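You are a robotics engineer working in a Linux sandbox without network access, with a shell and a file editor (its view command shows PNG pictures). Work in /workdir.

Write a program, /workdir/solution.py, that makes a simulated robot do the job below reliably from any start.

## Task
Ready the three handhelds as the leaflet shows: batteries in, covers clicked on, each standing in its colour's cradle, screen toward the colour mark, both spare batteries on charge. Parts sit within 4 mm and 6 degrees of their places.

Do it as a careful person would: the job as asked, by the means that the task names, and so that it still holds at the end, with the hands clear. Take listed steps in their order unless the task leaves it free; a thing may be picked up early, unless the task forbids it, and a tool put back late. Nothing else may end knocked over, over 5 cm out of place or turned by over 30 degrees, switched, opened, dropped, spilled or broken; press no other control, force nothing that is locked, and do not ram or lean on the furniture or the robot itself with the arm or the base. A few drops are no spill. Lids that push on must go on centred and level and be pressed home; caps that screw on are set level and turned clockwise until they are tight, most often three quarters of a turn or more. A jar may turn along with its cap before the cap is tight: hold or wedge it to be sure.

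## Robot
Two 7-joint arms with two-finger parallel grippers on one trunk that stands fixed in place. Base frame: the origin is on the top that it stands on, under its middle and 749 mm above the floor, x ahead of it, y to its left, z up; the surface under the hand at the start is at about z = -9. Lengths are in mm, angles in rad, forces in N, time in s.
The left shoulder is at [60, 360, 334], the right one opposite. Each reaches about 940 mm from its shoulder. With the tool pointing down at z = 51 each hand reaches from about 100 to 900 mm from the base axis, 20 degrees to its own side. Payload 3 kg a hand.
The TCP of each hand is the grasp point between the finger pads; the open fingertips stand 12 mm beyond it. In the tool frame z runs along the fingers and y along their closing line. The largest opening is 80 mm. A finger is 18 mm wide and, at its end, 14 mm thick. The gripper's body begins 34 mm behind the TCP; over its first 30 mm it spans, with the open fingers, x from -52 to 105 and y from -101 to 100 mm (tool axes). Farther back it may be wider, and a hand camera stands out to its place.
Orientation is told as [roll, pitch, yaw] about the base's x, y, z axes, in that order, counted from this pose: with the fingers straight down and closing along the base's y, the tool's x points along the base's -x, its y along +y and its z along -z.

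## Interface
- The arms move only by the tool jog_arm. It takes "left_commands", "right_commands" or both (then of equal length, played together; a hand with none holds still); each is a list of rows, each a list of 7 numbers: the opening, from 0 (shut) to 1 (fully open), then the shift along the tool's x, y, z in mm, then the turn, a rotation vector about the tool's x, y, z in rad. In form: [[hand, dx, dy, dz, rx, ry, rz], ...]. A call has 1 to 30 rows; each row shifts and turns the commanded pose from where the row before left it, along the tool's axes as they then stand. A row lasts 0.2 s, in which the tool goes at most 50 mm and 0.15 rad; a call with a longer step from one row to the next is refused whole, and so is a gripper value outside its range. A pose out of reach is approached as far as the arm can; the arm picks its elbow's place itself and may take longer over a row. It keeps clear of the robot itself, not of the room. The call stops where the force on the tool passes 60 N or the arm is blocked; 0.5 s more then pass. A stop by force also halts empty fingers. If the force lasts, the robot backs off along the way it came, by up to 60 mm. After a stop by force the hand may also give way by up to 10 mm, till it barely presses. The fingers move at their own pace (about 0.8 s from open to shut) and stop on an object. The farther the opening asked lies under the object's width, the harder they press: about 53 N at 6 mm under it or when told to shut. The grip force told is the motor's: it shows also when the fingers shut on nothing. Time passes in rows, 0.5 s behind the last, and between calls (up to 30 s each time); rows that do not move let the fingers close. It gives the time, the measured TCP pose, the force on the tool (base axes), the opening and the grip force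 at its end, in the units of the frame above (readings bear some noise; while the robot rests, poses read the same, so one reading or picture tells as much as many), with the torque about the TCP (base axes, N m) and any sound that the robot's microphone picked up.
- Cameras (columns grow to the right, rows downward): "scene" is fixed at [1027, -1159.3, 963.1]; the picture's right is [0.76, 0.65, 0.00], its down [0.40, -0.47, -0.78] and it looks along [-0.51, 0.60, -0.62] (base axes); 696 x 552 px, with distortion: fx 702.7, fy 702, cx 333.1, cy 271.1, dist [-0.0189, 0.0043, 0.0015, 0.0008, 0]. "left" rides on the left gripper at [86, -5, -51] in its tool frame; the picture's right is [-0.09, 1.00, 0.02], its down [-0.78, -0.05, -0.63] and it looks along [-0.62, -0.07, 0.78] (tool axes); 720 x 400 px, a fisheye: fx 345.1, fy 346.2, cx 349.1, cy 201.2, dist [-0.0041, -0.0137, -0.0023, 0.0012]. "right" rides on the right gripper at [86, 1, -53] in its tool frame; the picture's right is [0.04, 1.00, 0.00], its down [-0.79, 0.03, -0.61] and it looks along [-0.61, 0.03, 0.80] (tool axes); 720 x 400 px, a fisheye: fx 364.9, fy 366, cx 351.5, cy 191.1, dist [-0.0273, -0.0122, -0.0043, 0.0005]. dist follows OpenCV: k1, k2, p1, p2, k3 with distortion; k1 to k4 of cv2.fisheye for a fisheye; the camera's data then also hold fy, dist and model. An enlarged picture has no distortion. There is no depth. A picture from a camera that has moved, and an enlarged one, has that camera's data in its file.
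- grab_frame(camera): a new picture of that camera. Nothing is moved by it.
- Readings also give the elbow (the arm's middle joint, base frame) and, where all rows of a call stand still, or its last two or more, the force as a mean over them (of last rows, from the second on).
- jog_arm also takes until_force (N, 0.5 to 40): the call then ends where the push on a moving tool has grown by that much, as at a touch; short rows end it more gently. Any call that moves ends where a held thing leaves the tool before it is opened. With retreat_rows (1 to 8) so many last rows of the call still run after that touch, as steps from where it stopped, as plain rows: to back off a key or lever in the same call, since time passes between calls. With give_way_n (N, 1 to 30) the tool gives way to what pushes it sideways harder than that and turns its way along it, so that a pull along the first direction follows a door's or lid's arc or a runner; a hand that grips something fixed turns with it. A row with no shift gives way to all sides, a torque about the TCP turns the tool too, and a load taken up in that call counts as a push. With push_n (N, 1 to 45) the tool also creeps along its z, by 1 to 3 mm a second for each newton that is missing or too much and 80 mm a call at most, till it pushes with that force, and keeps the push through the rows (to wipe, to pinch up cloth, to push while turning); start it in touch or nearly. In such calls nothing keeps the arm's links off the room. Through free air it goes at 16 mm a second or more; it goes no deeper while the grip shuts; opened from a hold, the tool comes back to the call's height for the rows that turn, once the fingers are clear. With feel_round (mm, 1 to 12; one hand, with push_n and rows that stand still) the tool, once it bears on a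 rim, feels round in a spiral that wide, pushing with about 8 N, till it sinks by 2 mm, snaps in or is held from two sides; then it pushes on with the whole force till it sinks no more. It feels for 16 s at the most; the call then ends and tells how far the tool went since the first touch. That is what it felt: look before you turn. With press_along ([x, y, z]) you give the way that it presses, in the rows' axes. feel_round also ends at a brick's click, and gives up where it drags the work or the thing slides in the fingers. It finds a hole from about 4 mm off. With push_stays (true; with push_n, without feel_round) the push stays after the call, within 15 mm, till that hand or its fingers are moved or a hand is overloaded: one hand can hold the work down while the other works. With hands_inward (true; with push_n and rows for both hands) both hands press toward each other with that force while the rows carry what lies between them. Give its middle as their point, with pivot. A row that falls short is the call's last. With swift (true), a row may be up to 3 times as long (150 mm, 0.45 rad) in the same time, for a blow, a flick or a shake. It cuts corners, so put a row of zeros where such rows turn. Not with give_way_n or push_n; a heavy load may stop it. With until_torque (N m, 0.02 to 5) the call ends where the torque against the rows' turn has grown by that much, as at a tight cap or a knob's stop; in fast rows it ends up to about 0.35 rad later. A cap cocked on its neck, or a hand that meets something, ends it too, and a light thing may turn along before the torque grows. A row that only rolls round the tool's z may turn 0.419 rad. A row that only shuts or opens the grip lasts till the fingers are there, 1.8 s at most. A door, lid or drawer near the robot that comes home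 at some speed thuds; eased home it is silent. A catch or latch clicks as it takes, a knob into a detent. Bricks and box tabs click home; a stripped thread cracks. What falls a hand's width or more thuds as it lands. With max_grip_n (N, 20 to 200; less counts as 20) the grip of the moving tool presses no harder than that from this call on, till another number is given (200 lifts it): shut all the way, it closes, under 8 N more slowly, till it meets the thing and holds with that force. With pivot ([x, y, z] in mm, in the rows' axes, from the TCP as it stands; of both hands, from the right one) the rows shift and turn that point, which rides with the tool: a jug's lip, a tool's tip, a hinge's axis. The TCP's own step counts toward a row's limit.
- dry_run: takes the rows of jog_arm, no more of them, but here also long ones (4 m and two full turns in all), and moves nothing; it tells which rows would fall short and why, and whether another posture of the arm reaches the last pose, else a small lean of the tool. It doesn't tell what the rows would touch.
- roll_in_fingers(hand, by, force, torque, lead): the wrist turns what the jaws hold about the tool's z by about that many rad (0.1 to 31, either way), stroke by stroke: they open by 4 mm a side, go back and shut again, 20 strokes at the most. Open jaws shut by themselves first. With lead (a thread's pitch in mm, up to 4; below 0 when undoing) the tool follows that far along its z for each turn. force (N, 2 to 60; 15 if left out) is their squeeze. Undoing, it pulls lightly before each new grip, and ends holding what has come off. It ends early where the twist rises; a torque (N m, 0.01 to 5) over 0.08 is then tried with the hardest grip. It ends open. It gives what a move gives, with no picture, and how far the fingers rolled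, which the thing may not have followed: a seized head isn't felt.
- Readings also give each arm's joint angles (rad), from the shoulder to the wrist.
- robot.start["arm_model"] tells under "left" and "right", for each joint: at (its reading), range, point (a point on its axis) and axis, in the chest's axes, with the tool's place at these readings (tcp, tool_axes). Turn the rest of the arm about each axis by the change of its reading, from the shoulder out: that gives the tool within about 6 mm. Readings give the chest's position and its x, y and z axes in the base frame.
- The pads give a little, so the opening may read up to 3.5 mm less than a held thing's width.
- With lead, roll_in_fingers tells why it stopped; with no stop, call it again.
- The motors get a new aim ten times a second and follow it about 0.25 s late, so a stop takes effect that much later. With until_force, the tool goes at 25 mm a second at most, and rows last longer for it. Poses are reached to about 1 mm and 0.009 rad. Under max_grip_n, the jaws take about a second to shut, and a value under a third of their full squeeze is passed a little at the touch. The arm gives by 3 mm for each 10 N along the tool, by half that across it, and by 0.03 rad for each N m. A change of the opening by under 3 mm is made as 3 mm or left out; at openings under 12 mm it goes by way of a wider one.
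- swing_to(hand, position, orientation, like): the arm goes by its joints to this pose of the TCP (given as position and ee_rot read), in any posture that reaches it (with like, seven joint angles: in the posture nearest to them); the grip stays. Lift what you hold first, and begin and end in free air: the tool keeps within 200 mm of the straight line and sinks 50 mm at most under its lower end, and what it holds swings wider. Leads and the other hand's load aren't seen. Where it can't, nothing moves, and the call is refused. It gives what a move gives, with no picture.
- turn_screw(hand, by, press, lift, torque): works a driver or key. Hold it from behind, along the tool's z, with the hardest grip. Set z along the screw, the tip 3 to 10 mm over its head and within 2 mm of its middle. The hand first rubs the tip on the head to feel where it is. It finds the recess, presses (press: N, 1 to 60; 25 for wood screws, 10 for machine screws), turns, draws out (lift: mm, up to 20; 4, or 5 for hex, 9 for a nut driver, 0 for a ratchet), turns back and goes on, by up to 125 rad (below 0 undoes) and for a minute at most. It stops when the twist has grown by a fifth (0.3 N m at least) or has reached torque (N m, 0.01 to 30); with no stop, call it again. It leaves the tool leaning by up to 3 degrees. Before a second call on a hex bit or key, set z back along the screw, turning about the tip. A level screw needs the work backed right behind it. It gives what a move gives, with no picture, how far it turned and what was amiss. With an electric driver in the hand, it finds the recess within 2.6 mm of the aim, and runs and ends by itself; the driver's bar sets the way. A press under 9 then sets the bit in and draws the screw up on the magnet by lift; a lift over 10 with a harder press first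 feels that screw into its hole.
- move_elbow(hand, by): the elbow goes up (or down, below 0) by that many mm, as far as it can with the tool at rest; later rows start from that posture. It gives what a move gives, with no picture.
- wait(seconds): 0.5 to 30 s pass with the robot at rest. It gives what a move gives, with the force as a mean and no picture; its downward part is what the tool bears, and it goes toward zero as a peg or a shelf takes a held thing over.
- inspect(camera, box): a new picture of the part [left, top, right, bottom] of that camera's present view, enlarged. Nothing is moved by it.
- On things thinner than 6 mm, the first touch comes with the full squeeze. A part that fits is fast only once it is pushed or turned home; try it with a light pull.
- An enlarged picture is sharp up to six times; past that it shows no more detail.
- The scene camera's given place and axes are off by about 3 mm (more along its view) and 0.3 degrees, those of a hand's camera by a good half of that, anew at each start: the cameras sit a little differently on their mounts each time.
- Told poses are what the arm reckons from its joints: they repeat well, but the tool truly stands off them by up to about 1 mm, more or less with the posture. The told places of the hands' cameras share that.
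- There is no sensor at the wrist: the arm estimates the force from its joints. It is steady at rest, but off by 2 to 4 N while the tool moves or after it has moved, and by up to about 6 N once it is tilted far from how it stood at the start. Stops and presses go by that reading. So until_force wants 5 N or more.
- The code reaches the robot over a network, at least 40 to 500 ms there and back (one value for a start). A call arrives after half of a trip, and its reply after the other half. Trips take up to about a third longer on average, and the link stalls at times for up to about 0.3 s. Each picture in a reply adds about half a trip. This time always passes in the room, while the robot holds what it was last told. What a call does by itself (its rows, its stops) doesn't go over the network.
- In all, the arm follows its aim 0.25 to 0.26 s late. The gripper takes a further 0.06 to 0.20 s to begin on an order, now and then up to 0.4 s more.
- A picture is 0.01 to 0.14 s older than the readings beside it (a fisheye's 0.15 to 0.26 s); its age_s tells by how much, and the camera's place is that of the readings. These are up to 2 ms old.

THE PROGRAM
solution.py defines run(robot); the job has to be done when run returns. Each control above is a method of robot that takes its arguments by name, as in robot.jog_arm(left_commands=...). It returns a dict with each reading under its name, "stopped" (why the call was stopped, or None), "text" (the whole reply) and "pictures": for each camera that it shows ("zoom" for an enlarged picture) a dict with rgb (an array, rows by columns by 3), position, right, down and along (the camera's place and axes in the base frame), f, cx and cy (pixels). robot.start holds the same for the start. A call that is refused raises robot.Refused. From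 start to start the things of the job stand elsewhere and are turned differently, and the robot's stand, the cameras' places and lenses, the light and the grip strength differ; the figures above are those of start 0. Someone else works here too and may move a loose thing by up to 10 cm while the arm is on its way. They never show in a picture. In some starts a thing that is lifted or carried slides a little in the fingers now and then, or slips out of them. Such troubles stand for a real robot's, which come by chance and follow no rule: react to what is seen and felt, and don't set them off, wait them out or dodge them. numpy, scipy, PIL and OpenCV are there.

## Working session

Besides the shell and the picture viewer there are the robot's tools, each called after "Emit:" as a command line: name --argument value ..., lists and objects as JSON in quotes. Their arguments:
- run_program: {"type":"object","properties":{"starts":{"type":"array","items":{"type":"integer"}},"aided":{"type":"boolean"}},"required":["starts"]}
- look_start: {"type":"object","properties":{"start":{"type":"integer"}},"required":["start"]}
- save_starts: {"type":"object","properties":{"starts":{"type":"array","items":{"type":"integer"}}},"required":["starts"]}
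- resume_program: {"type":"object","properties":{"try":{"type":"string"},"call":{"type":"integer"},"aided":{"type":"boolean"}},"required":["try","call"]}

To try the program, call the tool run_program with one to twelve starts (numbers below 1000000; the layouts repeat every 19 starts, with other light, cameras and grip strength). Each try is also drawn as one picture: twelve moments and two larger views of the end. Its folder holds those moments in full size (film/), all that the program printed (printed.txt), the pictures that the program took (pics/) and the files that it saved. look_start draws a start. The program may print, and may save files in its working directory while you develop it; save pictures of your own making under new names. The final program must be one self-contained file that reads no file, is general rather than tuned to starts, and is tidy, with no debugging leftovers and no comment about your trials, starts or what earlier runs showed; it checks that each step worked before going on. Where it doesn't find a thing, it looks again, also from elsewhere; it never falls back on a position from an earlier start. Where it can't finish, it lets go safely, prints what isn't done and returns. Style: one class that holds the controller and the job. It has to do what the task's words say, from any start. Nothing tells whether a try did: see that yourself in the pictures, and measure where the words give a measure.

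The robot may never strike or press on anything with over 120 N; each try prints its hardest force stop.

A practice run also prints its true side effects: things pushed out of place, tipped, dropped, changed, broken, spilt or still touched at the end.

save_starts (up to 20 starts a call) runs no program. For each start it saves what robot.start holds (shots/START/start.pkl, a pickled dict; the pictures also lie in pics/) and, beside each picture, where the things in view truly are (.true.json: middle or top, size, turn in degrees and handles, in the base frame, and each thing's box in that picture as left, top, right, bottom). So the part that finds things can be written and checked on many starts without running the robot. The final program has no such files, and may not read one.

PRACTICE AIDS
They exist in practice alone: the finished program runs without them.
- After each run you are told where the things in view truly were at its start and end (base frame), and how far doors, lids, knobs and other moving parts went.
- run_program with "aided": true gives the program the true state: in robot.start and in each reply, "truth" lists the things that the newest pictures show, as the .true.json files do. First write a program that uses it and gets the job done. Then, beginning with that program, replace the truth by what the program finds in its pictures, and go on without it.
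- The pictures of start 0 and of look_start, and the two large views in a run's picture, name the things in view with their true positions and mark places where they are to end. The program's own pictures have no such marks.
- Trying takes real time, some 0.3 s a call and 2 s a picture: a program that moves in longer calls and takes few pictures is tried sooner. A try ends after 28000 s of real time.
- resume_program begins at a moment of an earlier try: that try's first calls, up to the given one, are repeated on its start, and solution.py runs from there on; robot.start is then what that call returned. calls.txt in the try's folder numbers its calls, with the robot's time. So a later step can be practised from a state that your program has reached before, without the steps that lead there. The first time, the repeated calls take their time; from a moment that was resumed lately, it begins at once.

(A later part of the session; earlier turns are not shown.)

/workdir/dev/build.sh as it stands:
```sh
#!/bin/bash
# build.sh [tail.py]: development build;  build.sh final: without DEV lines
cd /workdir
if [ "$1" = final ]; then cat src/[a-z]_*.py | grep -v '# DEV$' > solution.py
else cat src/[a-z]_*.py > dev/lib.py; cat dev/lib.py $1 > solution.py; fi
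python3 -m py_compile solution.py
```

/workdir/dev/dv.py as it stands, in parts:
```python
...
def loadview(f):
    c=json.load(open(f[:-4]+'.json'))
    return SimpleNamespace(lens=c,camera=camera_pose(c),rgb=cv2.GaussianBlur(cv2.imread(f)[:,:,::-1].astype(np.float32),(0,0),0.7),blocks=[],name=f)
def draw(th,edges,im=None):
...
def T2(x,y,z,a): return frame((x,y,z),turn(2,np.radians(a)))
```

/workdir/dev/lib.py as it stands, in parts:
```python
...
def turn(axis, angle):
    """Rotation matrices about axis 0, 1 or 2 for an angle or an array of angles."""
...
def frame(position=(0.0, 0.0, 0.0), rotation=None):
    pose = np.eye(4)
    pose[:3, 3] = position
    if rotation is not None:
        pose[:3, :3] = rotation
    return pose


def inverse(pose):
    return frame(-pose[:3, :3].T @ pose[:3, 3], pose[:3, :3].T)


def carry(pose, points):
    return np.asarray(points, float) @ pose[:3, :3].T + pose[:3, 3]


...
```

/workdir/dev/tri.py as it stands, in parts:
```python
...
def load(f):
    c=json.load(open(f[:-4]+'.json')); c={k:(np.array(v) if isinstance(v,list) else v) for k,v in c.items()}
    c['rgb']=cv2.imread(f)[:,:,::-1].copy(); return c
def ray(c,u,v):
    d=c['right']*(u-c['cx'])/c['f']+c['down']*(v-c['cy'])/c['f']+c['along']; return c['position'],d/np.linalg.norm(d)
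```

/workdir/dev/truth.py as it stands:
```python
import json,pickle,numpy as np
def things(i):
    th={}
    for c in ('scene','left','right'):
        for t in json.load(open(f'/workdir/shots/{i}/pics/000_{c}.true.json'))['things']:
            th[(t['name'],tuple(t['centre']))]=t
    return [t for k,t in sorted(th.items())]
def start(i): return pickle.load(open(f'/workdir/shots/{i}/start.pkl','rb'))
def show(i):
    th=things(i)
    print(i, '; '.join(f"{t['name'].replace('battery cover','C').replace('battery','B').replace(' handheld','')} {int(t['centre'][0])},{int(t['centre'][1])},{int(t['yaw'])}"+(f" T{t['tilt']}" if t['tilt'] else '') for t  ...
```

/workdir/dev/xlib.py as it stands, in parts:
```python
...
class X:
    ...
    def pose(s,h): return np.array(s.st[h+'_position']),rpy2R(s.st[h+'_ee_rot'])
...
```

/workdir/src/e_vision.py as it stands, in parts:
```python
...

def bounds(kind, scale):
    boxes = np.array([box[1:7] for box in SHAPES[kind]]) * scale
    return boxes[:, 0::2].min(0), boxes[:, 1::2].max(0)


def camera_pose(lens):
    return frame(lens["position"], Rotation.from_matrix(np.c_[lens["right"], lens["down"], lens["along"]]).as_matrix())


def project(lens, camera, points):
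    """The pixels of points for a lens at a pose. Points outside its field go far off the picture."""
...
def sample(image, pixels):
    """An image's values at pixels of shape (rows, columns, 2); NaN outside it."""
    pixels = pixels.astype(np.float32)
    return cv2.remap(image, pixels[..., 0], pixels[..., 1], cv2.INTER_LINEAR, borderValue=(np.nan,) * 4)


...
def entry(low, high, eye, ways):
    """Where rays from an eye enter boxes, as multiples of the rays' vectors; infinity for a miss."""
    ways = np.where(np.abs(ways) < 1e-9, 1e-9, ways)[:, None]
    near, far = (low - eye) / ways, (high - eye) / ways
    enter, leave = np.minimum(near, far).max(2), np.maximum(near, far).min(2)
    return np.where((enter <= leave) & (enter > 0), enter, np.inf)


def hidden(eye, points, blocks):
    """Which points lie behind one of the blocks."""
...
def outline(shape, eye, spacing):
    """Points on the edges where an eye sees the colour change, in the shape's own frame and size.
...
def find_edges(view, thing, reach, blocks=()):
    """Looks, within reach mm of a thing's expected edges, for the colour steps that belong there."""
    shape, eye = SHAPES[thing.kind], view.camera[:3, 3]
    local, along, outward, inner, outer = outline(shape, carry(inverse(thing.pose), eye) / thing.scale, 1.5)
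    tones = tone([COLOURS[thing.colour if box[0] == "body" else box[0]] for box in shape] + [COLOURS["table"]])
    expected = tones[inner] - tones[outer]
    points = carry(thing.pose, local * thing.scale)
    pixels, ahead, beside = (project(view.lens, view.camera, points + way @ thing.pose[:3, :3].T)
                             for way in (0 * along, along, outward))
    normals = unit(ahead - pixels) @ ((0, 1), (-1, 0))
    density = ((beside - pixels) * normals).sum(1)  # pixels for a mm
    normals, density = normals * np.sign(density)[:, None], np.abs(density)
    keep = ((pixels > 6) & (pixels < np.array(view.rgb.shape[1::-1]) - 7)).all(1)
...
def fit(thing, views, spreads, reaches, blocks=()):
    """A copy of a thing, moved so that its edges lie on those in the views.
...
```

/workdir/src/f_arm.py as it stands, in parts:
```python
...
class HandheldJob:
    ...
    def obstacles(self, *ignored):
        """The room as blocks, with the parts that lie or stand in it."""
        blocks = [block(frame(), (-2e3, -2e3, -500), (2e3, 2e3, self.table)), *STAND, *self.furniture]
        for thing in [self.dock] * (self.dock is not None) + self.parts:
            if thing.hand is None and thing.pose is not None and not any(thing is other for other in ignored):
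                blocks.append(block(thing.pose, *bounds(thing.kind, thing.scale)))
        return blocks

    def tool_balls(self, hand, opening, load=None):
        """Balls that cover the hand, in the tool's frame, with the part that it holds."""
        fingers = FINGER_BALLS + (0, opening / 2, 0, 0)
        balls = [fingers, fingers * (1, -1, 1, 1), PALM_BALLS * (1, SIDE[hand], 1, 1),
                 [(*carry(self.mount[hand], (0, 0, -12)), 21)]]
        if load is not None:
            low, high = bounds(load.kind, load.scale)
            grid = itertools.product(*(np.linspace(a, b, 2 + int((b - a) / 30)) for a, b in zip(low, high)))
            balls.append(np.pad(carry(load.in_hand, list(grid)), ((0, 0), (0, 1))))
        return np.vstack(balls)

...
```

View /workdir/dev/a.png

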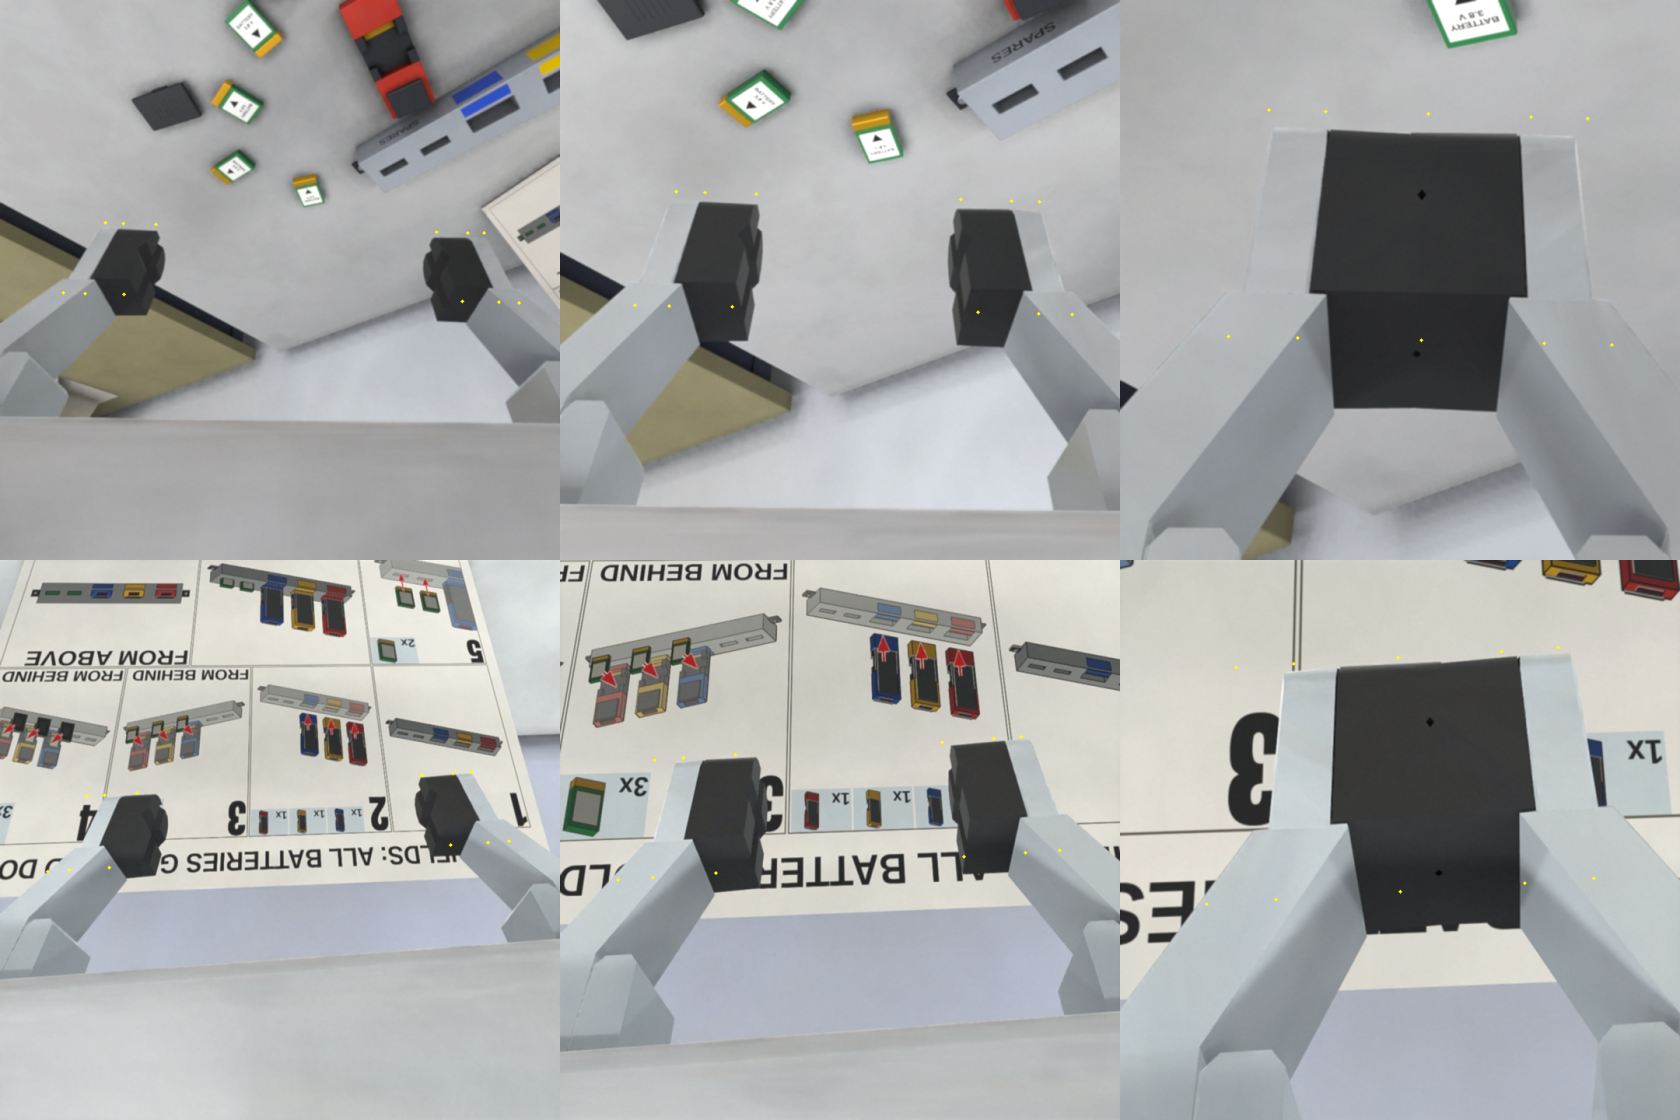

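```bash
cd /workdir; cat > src/c_shapes.py <<'E'
# ---------------------------------------------------------------- the things' shapes

COLOURS = {
    "table": (128, 128, 128), "grey": (120, 124, 132), "white": (195, 195, 195), "dark": (52, 53, 57),
    "hole": (70, 72, 75), "green": (40, 105, 60), "gold": (185, 140, 35),
    "red": (155, 48, 40), "yellow": (185, 150, 30), "blue": (40, 72, 155)}
HUES = {"red": (-40, 26), "yellow": (26, 75), "gold": (20, 75), "green": (95, 180), "blue": (190, 270)}
TONE_AXES = np.array([(0.25, 0.25, 0.25), (0.71, -0.71, 0), (0.41, 0.41, -0.82)], np.float32).T

# A shape is a list of boxes: colour, x from and to, y from and to, z from and to, edge rounding.
# All things share one scale, which is measured. A part's x runs from its gold end or its foot,
# and its z points up as it lies. A handheld's origin is under the middle of its bay.
# The dock's x runs from the colour marks to the back, and its origin is under the middle cradle.
BATTERY_SEAT, COVER_SEAT, DOCK_TOP = 12.0, 14.3, 39.5
CRADLES, SLOTS = (90.4, 0.0, -90.4), (-165.8, -226.2)
CRADLE_DEPTH, SLOT_DEPTH = 28.0, 34.0
SHAPES = {
    "handheld": [
        ("body", -66.1, -29.2, -28, 28, 0.1, 22, 1.6), ("body", 29.2, 89.2, -28, 28, 0.1, 22, 1.6),
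        ("dark", -29.2, 29.2, -28, 28, 0.1, 12, 0.6), ("dark", 48, 88.2, -22, 22, 22, 27.5, 1.4),
        *(("dark", *x, *y, 12, 22, 0.6) for x in ((-29.2, -12.2), (12.2, 29.2)) for y in ((-28, -18.9), (18.9, 28))),
        ("gold", -27.9, -19, -17.2, 17.2, 12, 12.1, 0), ("dark", -36, 80, -23, 23, 0, 0.1, 0)],
    "battery": [
        ("green", -18.4, 28, -18, 18, 0, 12, 1.3), ("gold", -28, -18.4, -18, 18, 0, 12, 1.3),
        ("white", -13.1, 23.1, -15.1, 15.1, 12, 12.05, 0), ("white", -13.1, 23.1, -15.1, 15.1, -0.05, 0, 0)],
    "cover": [
        ("dark", -36, 36, -25, 25, 7.7, 13.7, 0.85),
        *(("dark", -11, 11, *y, 0, 7.7, 0.85) for y in ((-24.8, -19.5), (19.5, 24.8)))],
    "dock": [
        ("grey", -35.2, 35.2, -263, 136, 0, DOCK_TOP, 0),
        *(("hole", -12, 12, y - 29, y + 29, DOCK_TOP, DOCK_TOP + 0.05, 0) for y in CRADLES),
        *(("hole", -6.8, 6.8, y - 18.9, y + 18.9, DOCK_TOP, DOCK_TOP + 0.05, 0) for y in SLOTS)],
    "marks": [("body", -32.15, -17.2, -28, 28, DOCK_TOP, DOCK_TOP + 0.05, 0), ("body", -35.25, -35.2, -28, 28, 12, 33.7, 0)],
    "fingertips": [  # wide open, in the tool's frame; the stretch between the pads is masked when they are fitted
        ("dark", -8.8, 8.8, -48.5, 48.5, -5, 10, 0),
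        *(("grey", -8.8, 8.8, *y, -5, 10, 0) for y in ((-54, -48.5), (48.5, 54)))],
}

E
python3 - <<'E'
s=open('/workdir/src/e_vision.py').read()
old=s[s.index("def bounds("):s.index("def camera_pose")]
s=s.replace(old,'''def shape_of(kind, colour=None, y=0.0, z=0.0):
    return [(colour if name == "body" else name, *(np.array(sizes) + (0, 0, y, y, z, z, 0)))
            for name, *sizes in SHAPES[kind]]


def new_thing(kind, colour=None, scale=1.0):
    """A thing of the job. While a hand holds it, in_hand is its pose in that tool's frame."""
    return SimpleNamespace(kind=kind, colour=colour, shape=shape_of(kind, colour), scale=scale, pose=None,
                           hand=None, in_hand=None, done=False)


def bounds(thing):
    boxes = np.array([box[1:7] for box in thing.shape]) * thing.scale
    return boxes[:, 0::2].min(0), boxes[:, 1::2].max(0)


''')
s=s.replace('''    shape, eye = SHAPES[thing.kind], view.camera[:3, 3]
    local, along, outward, inner, outer = outline(shape, carry''','''    eye = view.camera[:3, 3]
    local, along, outward, inner, outer = outline(thing.shape, carry''')
s=s.replace('''COLOURS[thing.colour if box[0] == "body" else box[0]] for box in shape]''','''COLOURS[box[0]] for box in thing.shape]''')
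s+='''
def colour_maps(view, corner, counts, height, cell):
    """A view laid on a level grid: for each colour, how much each cell looks like it."""
    cells = np.moveaxis(np.indices(counts), 0, -1) * cell + corner
    points = np.dstack([cells, np.full(counts, height)])
    rgb = sample(view.rgb, project(view.lens, view.camera, points))
    unseen = np.isnan(rgb[..., 0]) | hidden(view.camera[:3, 3], points.reshape(-1, 3), view.blocks).reshape(counts)
    hue, saturation, value = cv2.split(cv2.cvtColor(np.nan_to_num(rgb) / view.grey, cv2.COLOR_RGB2HSV))
    vivid = np.clip((saturation * value / (value + 0.1) - 0.2) / 0.12, 0, 1)
    maps = {name: vivid * ((hue - low) % 360 < high - low) for name, (low, high) in HUES.items()}
    maps["dark"] = (1 - vivid) * np.clip((0.74 - value) / 0.24, 0, 1)
    maps["hole"] = (1 - vivid) * np.clip((0.9 - value) / 0.3, 0, 1)
    maps["table"] = maps["grey"] = maps["white"] = 1 - vivid - maps["dark"]
    return {name: np.where(unseen, np.float32(0.3), likeness) for name, likeness in maps.items()}


def top_points(thing, rest):
    """Points on and closely around a thing that rests at a pose, grouped by the colour seen from above."""
    sizes = np.array([box[1:7] for box in thing.shape]) * thing.scale
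    corners = carry(rest, list(itertools.product(*zip(*bounds(thing)))))
    grid = np.array(list(itertools.product(*(np.arange(corners[:, i].min() - 13, corners[:, i].max() + 14, 2.0)
                                             for i in (0, 1)), [0.0])))
    eye = carry(inverse(rest), (0, 0, 1e5))
    depths = entry(sizes[:, 0::2], sizes[:, 1::2], eye, carry(inverse(rest), grid) - eye)
    hit = np.isfinite(depths.min(1))
    grid[:, 2] = np.where(hit, 1e5 * (1 - depths.min(1)), corners[:, 2].mean())
    colours = np.where(hit, np.array([box[0] for box in thing.shape])[depths.argmin(1)], "table")
    beside = np.maximum(corners.min(0) - grid, grid - corners.max(0))[:, :2].max(1)
    groups = {name: grid[(colours == name) & (hit | (beside > 4))] for name in sorted(set(colours))}
    return {name: np.random.default_rng(0).permutation(points)[:36] for name, points in groups.items()}


def spot(thing, view, rest, middle, radius, most):
    """Likely poses of a thing within a square of the table, best first, judged by colours alone."""
    cell, eye, groups = 2.0, view.camera[:3, 3], top_points(thing, rest)
    if thing.kind == "handheld":
        groups.pop("gold", None)  # the bay's wall may hide it
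    key = next(name for name in (thing.colour, "green", "yellow", "dark") if name in groups)
    centre = groups[key].mean(0)
    border = radius + max(np.abs(points[:, :2] - centre[:2]).max() for points in groups.values()) + 40
    corner, count = np.array(middle[:2]) - border, int(2 * border / cell)
    maps = colour_maps(view, corner, (count, count), centre[2], cell)
    spread = int(np.linalg.norm(groups[key][:, :2] - centre[:2], axis=1).mean() * 2.5 / cell) | 1
    nearby = cv2.blur((maps[key] > 0.5).astype(np.float32), (spread, spread))[::2, ::2]
    seeds = np.argwhere(nearby > (0.6 if key == "dark" else 0.06)) * 2 * cell + corner
    seeds = seeds[(np.abs(seeds - middle[:2]) < radius).all(1)].astype(np.float32)
    yaws = np.linspace(0, 2 * np.pi, 120 if thing.kind == "dock" else 36, endpoint=False)
    scores = np.ones((len(yaws), len(seeds)))
    for row, yaw in enumerate(yaws):
        alive = np.arange(len(seeds))
        for name, points in reversed(groups.items()):
            offsets = ((points - centre) @ turn(2, yaw).T)[:, :2]
            stretch = ((centre[2] - eye[2]) / (points[:, 2] - eye[2]))[:, None]
            index = (((seeds[alive, None] + offsets - eye[:2]) * stretch + eye[:2] - corner) / cell + 0.5).astype(int)
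            scores[row, alive] *= maps[name].take(index[..., 0] * count + index[..., 1], mode="clip").mean(1)
            alive = alive[scores[row, alive] > 0.5 ** len(groups)]
    best, poses = scores.max(0, initial=0) ** (1 / len(groups)), []
    while len(poses) < most and best.max(initial=0) > (0.75 if key == "dark" else 0.5):
        seed = best.argmax()
        poses.append(frame((*seeds[seed], 0), turn(2, yaws[scores[:, seed].argmax()])) @ frame((*-centre[:2], 0)) @ rest)
        best[np.linalg.norm(seeds - seeds[seed], axis=1) < 25] = 0
    return poses


def new_view(picture, camera, blocks=()):
    """A picture with its camera's pose, the blocks that hide parts of it, and the colour of its grey."""
    rgb = cv2.GaussianBlur(picture["rgb"].astype(np.float32), (0, 0), 0.7)
    pixels = rgb[::4, ::4].reshape(-1, 3)
    pixels = pixels[(pixels.min(1) > 0.65 * pixels.max(1)) & (pixels.sum(1) > 0.6 * np.median(pixels.sum(1)))]
    return SimpleNamespace(lens=picture, camera=camera, rgb=rgb, blocks=list(blocks), grey=np.median(pixels, axis=0))

'''
open('/workdir/src/e_vision.py','w').write(s)
s=open('/workdir/src/f_arm.py').read()
s=s.replace("bounds(thing.kind, thing.scale)","bounds(thing)").replace("bounds(load.kind, load.scale)","bounds(load)")
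open('/workdir/src/f_arm.py','w').write(s)
s=open('/workdir/dev/dv.py').read()
s=s.replace("""    return SimpleNamespace(lens=c,camera=camera_pose(c),rgb=cv2.GaussianBlur(cv2.imread(f)[:,:,::-1].astype(np.float32),(0,0),0.7),blocks=[],name=f)""","""    c['rgb']=cv2.imread(f)[:,:,::-1]
    return new_view(c,camera_pose(c))""")
open('/workdir/dev/dv.py','w').write(s)
E
dev/build.sh; cd dev; cat > tdet.py <<'E'
from dv import *
from truth import *
import time
for i in range(39):
    st=start(i); th=things(i); v=new_view(st['pictures']['scene'],camera_pose(st['pictures']['scene']))
    t0=time.time()
    d=new_thing('dock'); 
    for c,y in zip(('red','yellow','blue'),CRADLES): d.shape+=shape_of('marks',c,y)
    fs=[]
    for p in spot(d,v,frame((0,0,-5)),(400,0),800,2):
        d.pose=p; fs.append(fit(d,[v],[10,10,0,0,0,.1,.05],[10,6,4,3]))
    if not fs: print(i,'NO DOCK'); continue
    D=max(fs,key=lambda f:f.extent); s=th[-1]['size'][1]/155.4
    L=[t for t in th if t['name']=='leaflet'][0]; Lp=inverse(D.pose)@T2(*L['centre'],L['yaw'])
    cs=carry(Lp,[(k*L['size'][0]/2,-L['size'][1]/2,0) for k in (-1,1)])
    rel=carry(inverse(D.pose),[t['centre'] for t in th if t['name']!='leaflet'])
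    out=f"{i} dock {D.pose[:2,3].round()} {np.degrees(np.arctan2(D.pose[1,0],D.pose[0,0])):.0f} sup {D.support:.2f} ds {D.scale-s:.3f} leaf {cs[:,:2].round().ravel()} parts {rel.min(0)[:2].round()}{rel.max(0)[:2].round()}" if i<19 else f"{i} {D.support:.2f}"
    vis=json.load(open(f'/workdir/shots/{i}/pics/000_scene.true.json'))['things']
    for kind,col,name,n in (('handheld','red','red handheld',2),('handheld','yellow','yellow handheld',2),('handheld','blue','blue handheld',2),('battery',None,'battery',8),('cover',None,'battery cover',8)):
        t=new_thing(kind,col,D.scale); tr=[x for x in vis if x['name']==name]; got=[]
        for p in spot(t,v,frame((0,0,-5)),D.pose[:3,3],750,n):
            t.pose=p; f=fit(t,[v],[6,6,0,0,0,.15,0],[7,4,3]); c=carry(f.pose,np.mean(bounds(f),0))
            e=[np.linalg.norm(c[:2]-x['centre'][:2]) for x in tr]
            if e and min(e)<20: got.append(np.argmin(e)); out+= f" low:{name[:3]}{f.support:.2f}" if f.support<.6 else ''
            elif f.support>.5: out+=f" FP:{kind[:3]}{f.support:.2f}"
        if len(set(got))<len(tr): out+=f" miss:{kind[:3]}{len(tr)-len(set(got))}"
    print(out,f"{time.time()-t0:.0f}s")
E
python3 tdet.py
```

```text
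0 dock [ 409. -149.] 40 sup 0.63 ds -0.010 leaf [  81.  253.  200. -166.] parts [-311. -426.][ -7. 362.] low:red0.27 low:yel0.26 FP:han0.58 low:bat0.59 miss:bat1 FP:cov0.54 low:bat0.34 3s
1 dock [424. -94.] 3 sup 0.82 ds -0.005 leaf [  72.   17.  133. -397.] parts [-304. -547.][ 11. 326.] miss:han1 miss:han1 low:bat0.59 low:bat0.48 miss:bat3 low:bat0.42 low:bat0.23 3s
2 dock [413. -98.] -3 sup 0.80 ds 0.005 leaf [ 103.  295.   80. -130.] parts [-281. -525.][ 65. 393.] low:yel0.38 low:blu0.29 low:bat0.59 miss:bat1 FP:cov0.62 3s
3 dock [425.  22.] 3 sup 0.71 ds -0.000 leaf [ 151.  274.  107. -176.] parts [-286. -487.][  5. 332.] FP:han0.59 miss:bat1 low:bat0.54 FP:cov0.54 5s
4 dock [397. 231.] 1 sup 0.70 ds -0.002 leaf [  77.   57.  142. -326.] parts [-318. -438.][100. 434.] low:red0.24 miss:bat1 low:bat0.55 low:bat0.45 FP:cov0.51 low:bat0.38 3s
5 dock [428.  26.] -2 sup 0.73 ds -0.005 leaf [ 113.  309.  106. -145.] parts [-300. -502.][ 94. 284.] low:yel0.27 low:blu0.32 miss:bat5 FP:cov0.54 FP:cov0.58 3s
6 dock [398. 132.] 5 sup 0.65 ds -0.013 leaf [ 119.   88.  183. -354.] parts [-336. -575.][-64. 361.] low:red0.18 miss:bat2 miss:cov2 3s
7 dock [407. 359.] -1 sup 0.72 ds 0.014 leaf [ 98. 301. 127. -91.] parts [-290. -503.][116. 330.] low:yel0.49 miss:bat2 FP:cov0.73 FP:cov1.00 FP:cov0.93 FP:cov0.61 FP:cov0.53 miss:cov3 3s
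8 dock [411. -97.] 39 sup 0.66 ds 0.000 leaf [  81.  157.  178. -225.] parts [-273. -483.][106. 309.] low:yel0.28 miss:bat2 FP:cov0.52 3s
9 dock [417.  46.] -6 sup 0.82 ds 0.019 leaf [ 142.  159.  164. -274.] parts [-216. -466.][ 73. 346.] low:red0.45 low:yel0.56 miss:han1 FP:bat0.60 FP:bat0.58 miss:bat4 low:bat0.51 3s
10 dock [ 414. -215.] -1 sup 0.87 ds -0.002 leaf [ 181.  131.  113. -302.] parts [-321. -473.][ 20. 259.] low:red0.32 FP:han0.51 low:bat0.59 low:bat0.58 miss:bat2 FP:cov0.55 miss:cov1 3s
11 dock [455. 293.] -2 sup 0.85 ds 0.013 leaf [ 149.  257.   47. -162.] parts [-383. -512.][ 90. 288.] low:red0.21 low:blu0.26 FP:bat0.61 low:bat0.18 miss:bat2 FP:cov0.55 low:bat0.48 low:bat0.28 3s
12 dock [422. 139.] 7 sup 0.72 ds -0.001 leaf [ 157.   30.  143. -366.] parts [-379. -441.][ 68. 387.] low:red0.48 FP:han0.61 low:bat0.54 miss:bat1 low:bat0.46 4s
13 dock [441.  74.] -5 sup 0.83 ds -0.008 leaf [ 100.   47.   91. -363.] parts [-302. -446.][ 61. 345.] low:yel0.33 low:bat0.56 low:bat0.48 miss:bat1 FP:cov0.52 FP:cov0.53 3s
14 dock [384. 354.] 0 sup 0.83 ds -0.006 leaf [  72.  183.   70. -272.] parts [-331. -489.][ 11. 289.] low:yel0.51 miss:han1 low:bat0.59 low:bat0.45 miss:bat1 low:bat0.31 miss:cov1 4s
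15 dock [415. 206.] -0 sup 0.81 ds -0.013 leaf [ 151.  236.  196. -166.] parts [-245. -430.][ 63. 387.] miss:han1 miss:han1 low:bat0.59 low:bat0.42 miss:bat1 FP:cov0.50 miss:cov1 3s
16 dock [405. 116.] -7 sup 0.64 ds 0.006 leaf [  88.  168.  145. -244.] parts [-376. -380.][101. 337.] low:yel0.33 low:blu0.35 miss:bat5 FP:cov0.55 FP:cov0.54 FP:cov0.65 FP:cov0.75 3s
17 dock [405. 116.] 3 sup 0.74 ds -0.004 leaf [ 145.  190.   75. -235.] parts [-401. -436.][ 71. 396.] low:red0.40 low:bat0.59 miss:bat2 FP:cov0.55 FP:cov0.52 3s
18 dock [406. 265.] 6 sup 0.67 ds 0.010 leaf [ 114.  161.   62. -225.] parts [-362. -459.][-66. 404.] miss:bat5 FP:cov0.54 3s
19 0.66 low:yel0.29 miss:bat1 3s
20 0.78 low:red0.47 low:bat0.56 miss:bat1 4s
21 0.86 low:yel0.25 low:blu0.39 miss:bat3 FP:cov0.53 3s
22 0.79 low:yel0.30 low:blu0.37 miss:bat4 FP:cov0.57 miss:cov1 3s
23 0.70 low:yel0.38 miss:bat3 miss:cov2 3s
24 0.81 miss:bat1 FP:cov0.54 low:bat0.39 3s
25 0.70 miss:bat5 FP:cov0.54 FP:cov0.55 3sTraceback (most recent call last):
  File "/workdir/dev/tdet.py", line 14, in <module>
    L=[t for t in th if t['name']=='leaflet'][0]; Lp=inverse(D.pose)@T2(*L['centre'],L['yaw'])
      ~~~~~~~~~~~~~~~~~~~~~~~~~~~~~~~~~~~~~~~^^^
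IndexError: list index out of range
```

```bash
cd /workdir && ls -la . src dev && wc -l src/*
```

```text
.:
total 80
drwxr-xr-x  9 agent agent  4096 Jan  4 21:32 .
drwxr-xr-x 22 root  root   4096 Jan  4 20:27 ..
drwxr-xr-x  2 agent agent  4096 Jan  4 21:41 __pycache__
drwxr-xr-x  2 agent agent  4096 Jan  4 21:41 dev
drwxr-xr-x  2 agent agent  4096 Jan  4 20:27 pics
drwxr-xr-x 11 agent agent  4096 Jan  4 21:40 runs
drwxr-xr-x 41 agent agent  4096 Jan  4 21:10 shots
-rw-r--r--  1 agent agent 36947 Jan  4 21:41 solution.py
drwxr-xr-x  2 agent agent  4096 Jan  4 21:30 src
drwxr-xr-x  3 agent agent  4096 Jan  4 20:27 start0

dev:
total 12616
drwxr-xr-x 2 agent agent    4096 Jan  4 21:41 .
drwxr-xr-x 9 agent agent    4096 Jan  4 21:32 ..
-rw-r--r-- 1 agent agent 1827303 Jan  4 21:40 a.png
-rw-r--r-- 1 agent agent  816083 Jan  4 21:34 b.png
-rw-r--r-- 1 agent agent     966 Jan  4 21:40 ba.pkl
-rw-r--r-- 1 agent agent    4389 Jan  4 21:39 ba.py
-rwxr-xr-x 1 agent agent     286 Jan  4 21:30 build.sh
-rw-r--r-- 1 agent agent    1161 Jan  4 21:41 dv.py
-rw-r--r-- 1 agent agent   36947 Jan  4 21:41 lib.py
-rw-r--r-- 1 agent agent 3084119 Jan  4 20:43 m0.png
-rw-r--r-- 1 agent agent 3159666 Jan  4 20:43 m1.png
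-rw-r--r-- 1 agent agent 3363284 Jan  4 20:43 m2.png
-rw-r--r-- 1 agent agent  549646 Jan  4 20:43 m3.png
-rw-r--r-- 1 agent agent     618 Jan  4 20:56 mont.py
-rw-r--r-- 1 agent agent     328 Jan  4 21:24 ortho.py
-rw-r--r-- 1 agent agent    1313 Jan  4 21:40 t.py
-rw-r--r-- 1 agent agent    1969 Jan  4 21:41 tdet.py
-rw-r--r-- 1 agent agent     395 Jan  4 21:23 tri.py
-rw-r--r-- 1 agent agent     695 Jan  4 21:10 truth.py
-rw-r--r-- 1 agent agent     866 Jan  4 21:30 xhelp.py
-rw-r--r-- 1 agent agent    3489 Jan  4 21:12 xlib.py

src:
total 60
drwxr-xr-x 2 agent agent  4096 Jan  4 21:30 .
drwxr-xr-x 9 agent agent  4096 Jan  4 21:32 ..
-rw-r--r-- 1 agent agent   357 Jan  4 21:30 a_head.py
-rw-r--r-- 1 agent agent  1568 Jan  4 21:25 b_robot_const.py
-rw-r--r-- 1 agent agent  2539 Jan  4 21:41 c_shapes.py
-rw-r--r-- 1 agent agent  5430 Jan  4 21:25 d_geom.py
-rw-r--r-- 1 agent agent 14351 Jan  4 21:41 e_vision.py
-rw-r--r-- 1 agent agent 12702 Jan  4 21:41 f_arm.py
   12 src/a_head.py
   29 src/b_robot_const.py
   38 src/c_shapes.py
  130 src/d_geom.py
  253 src/e_vision.py
  229 src/f_arm.py
  691 total
```

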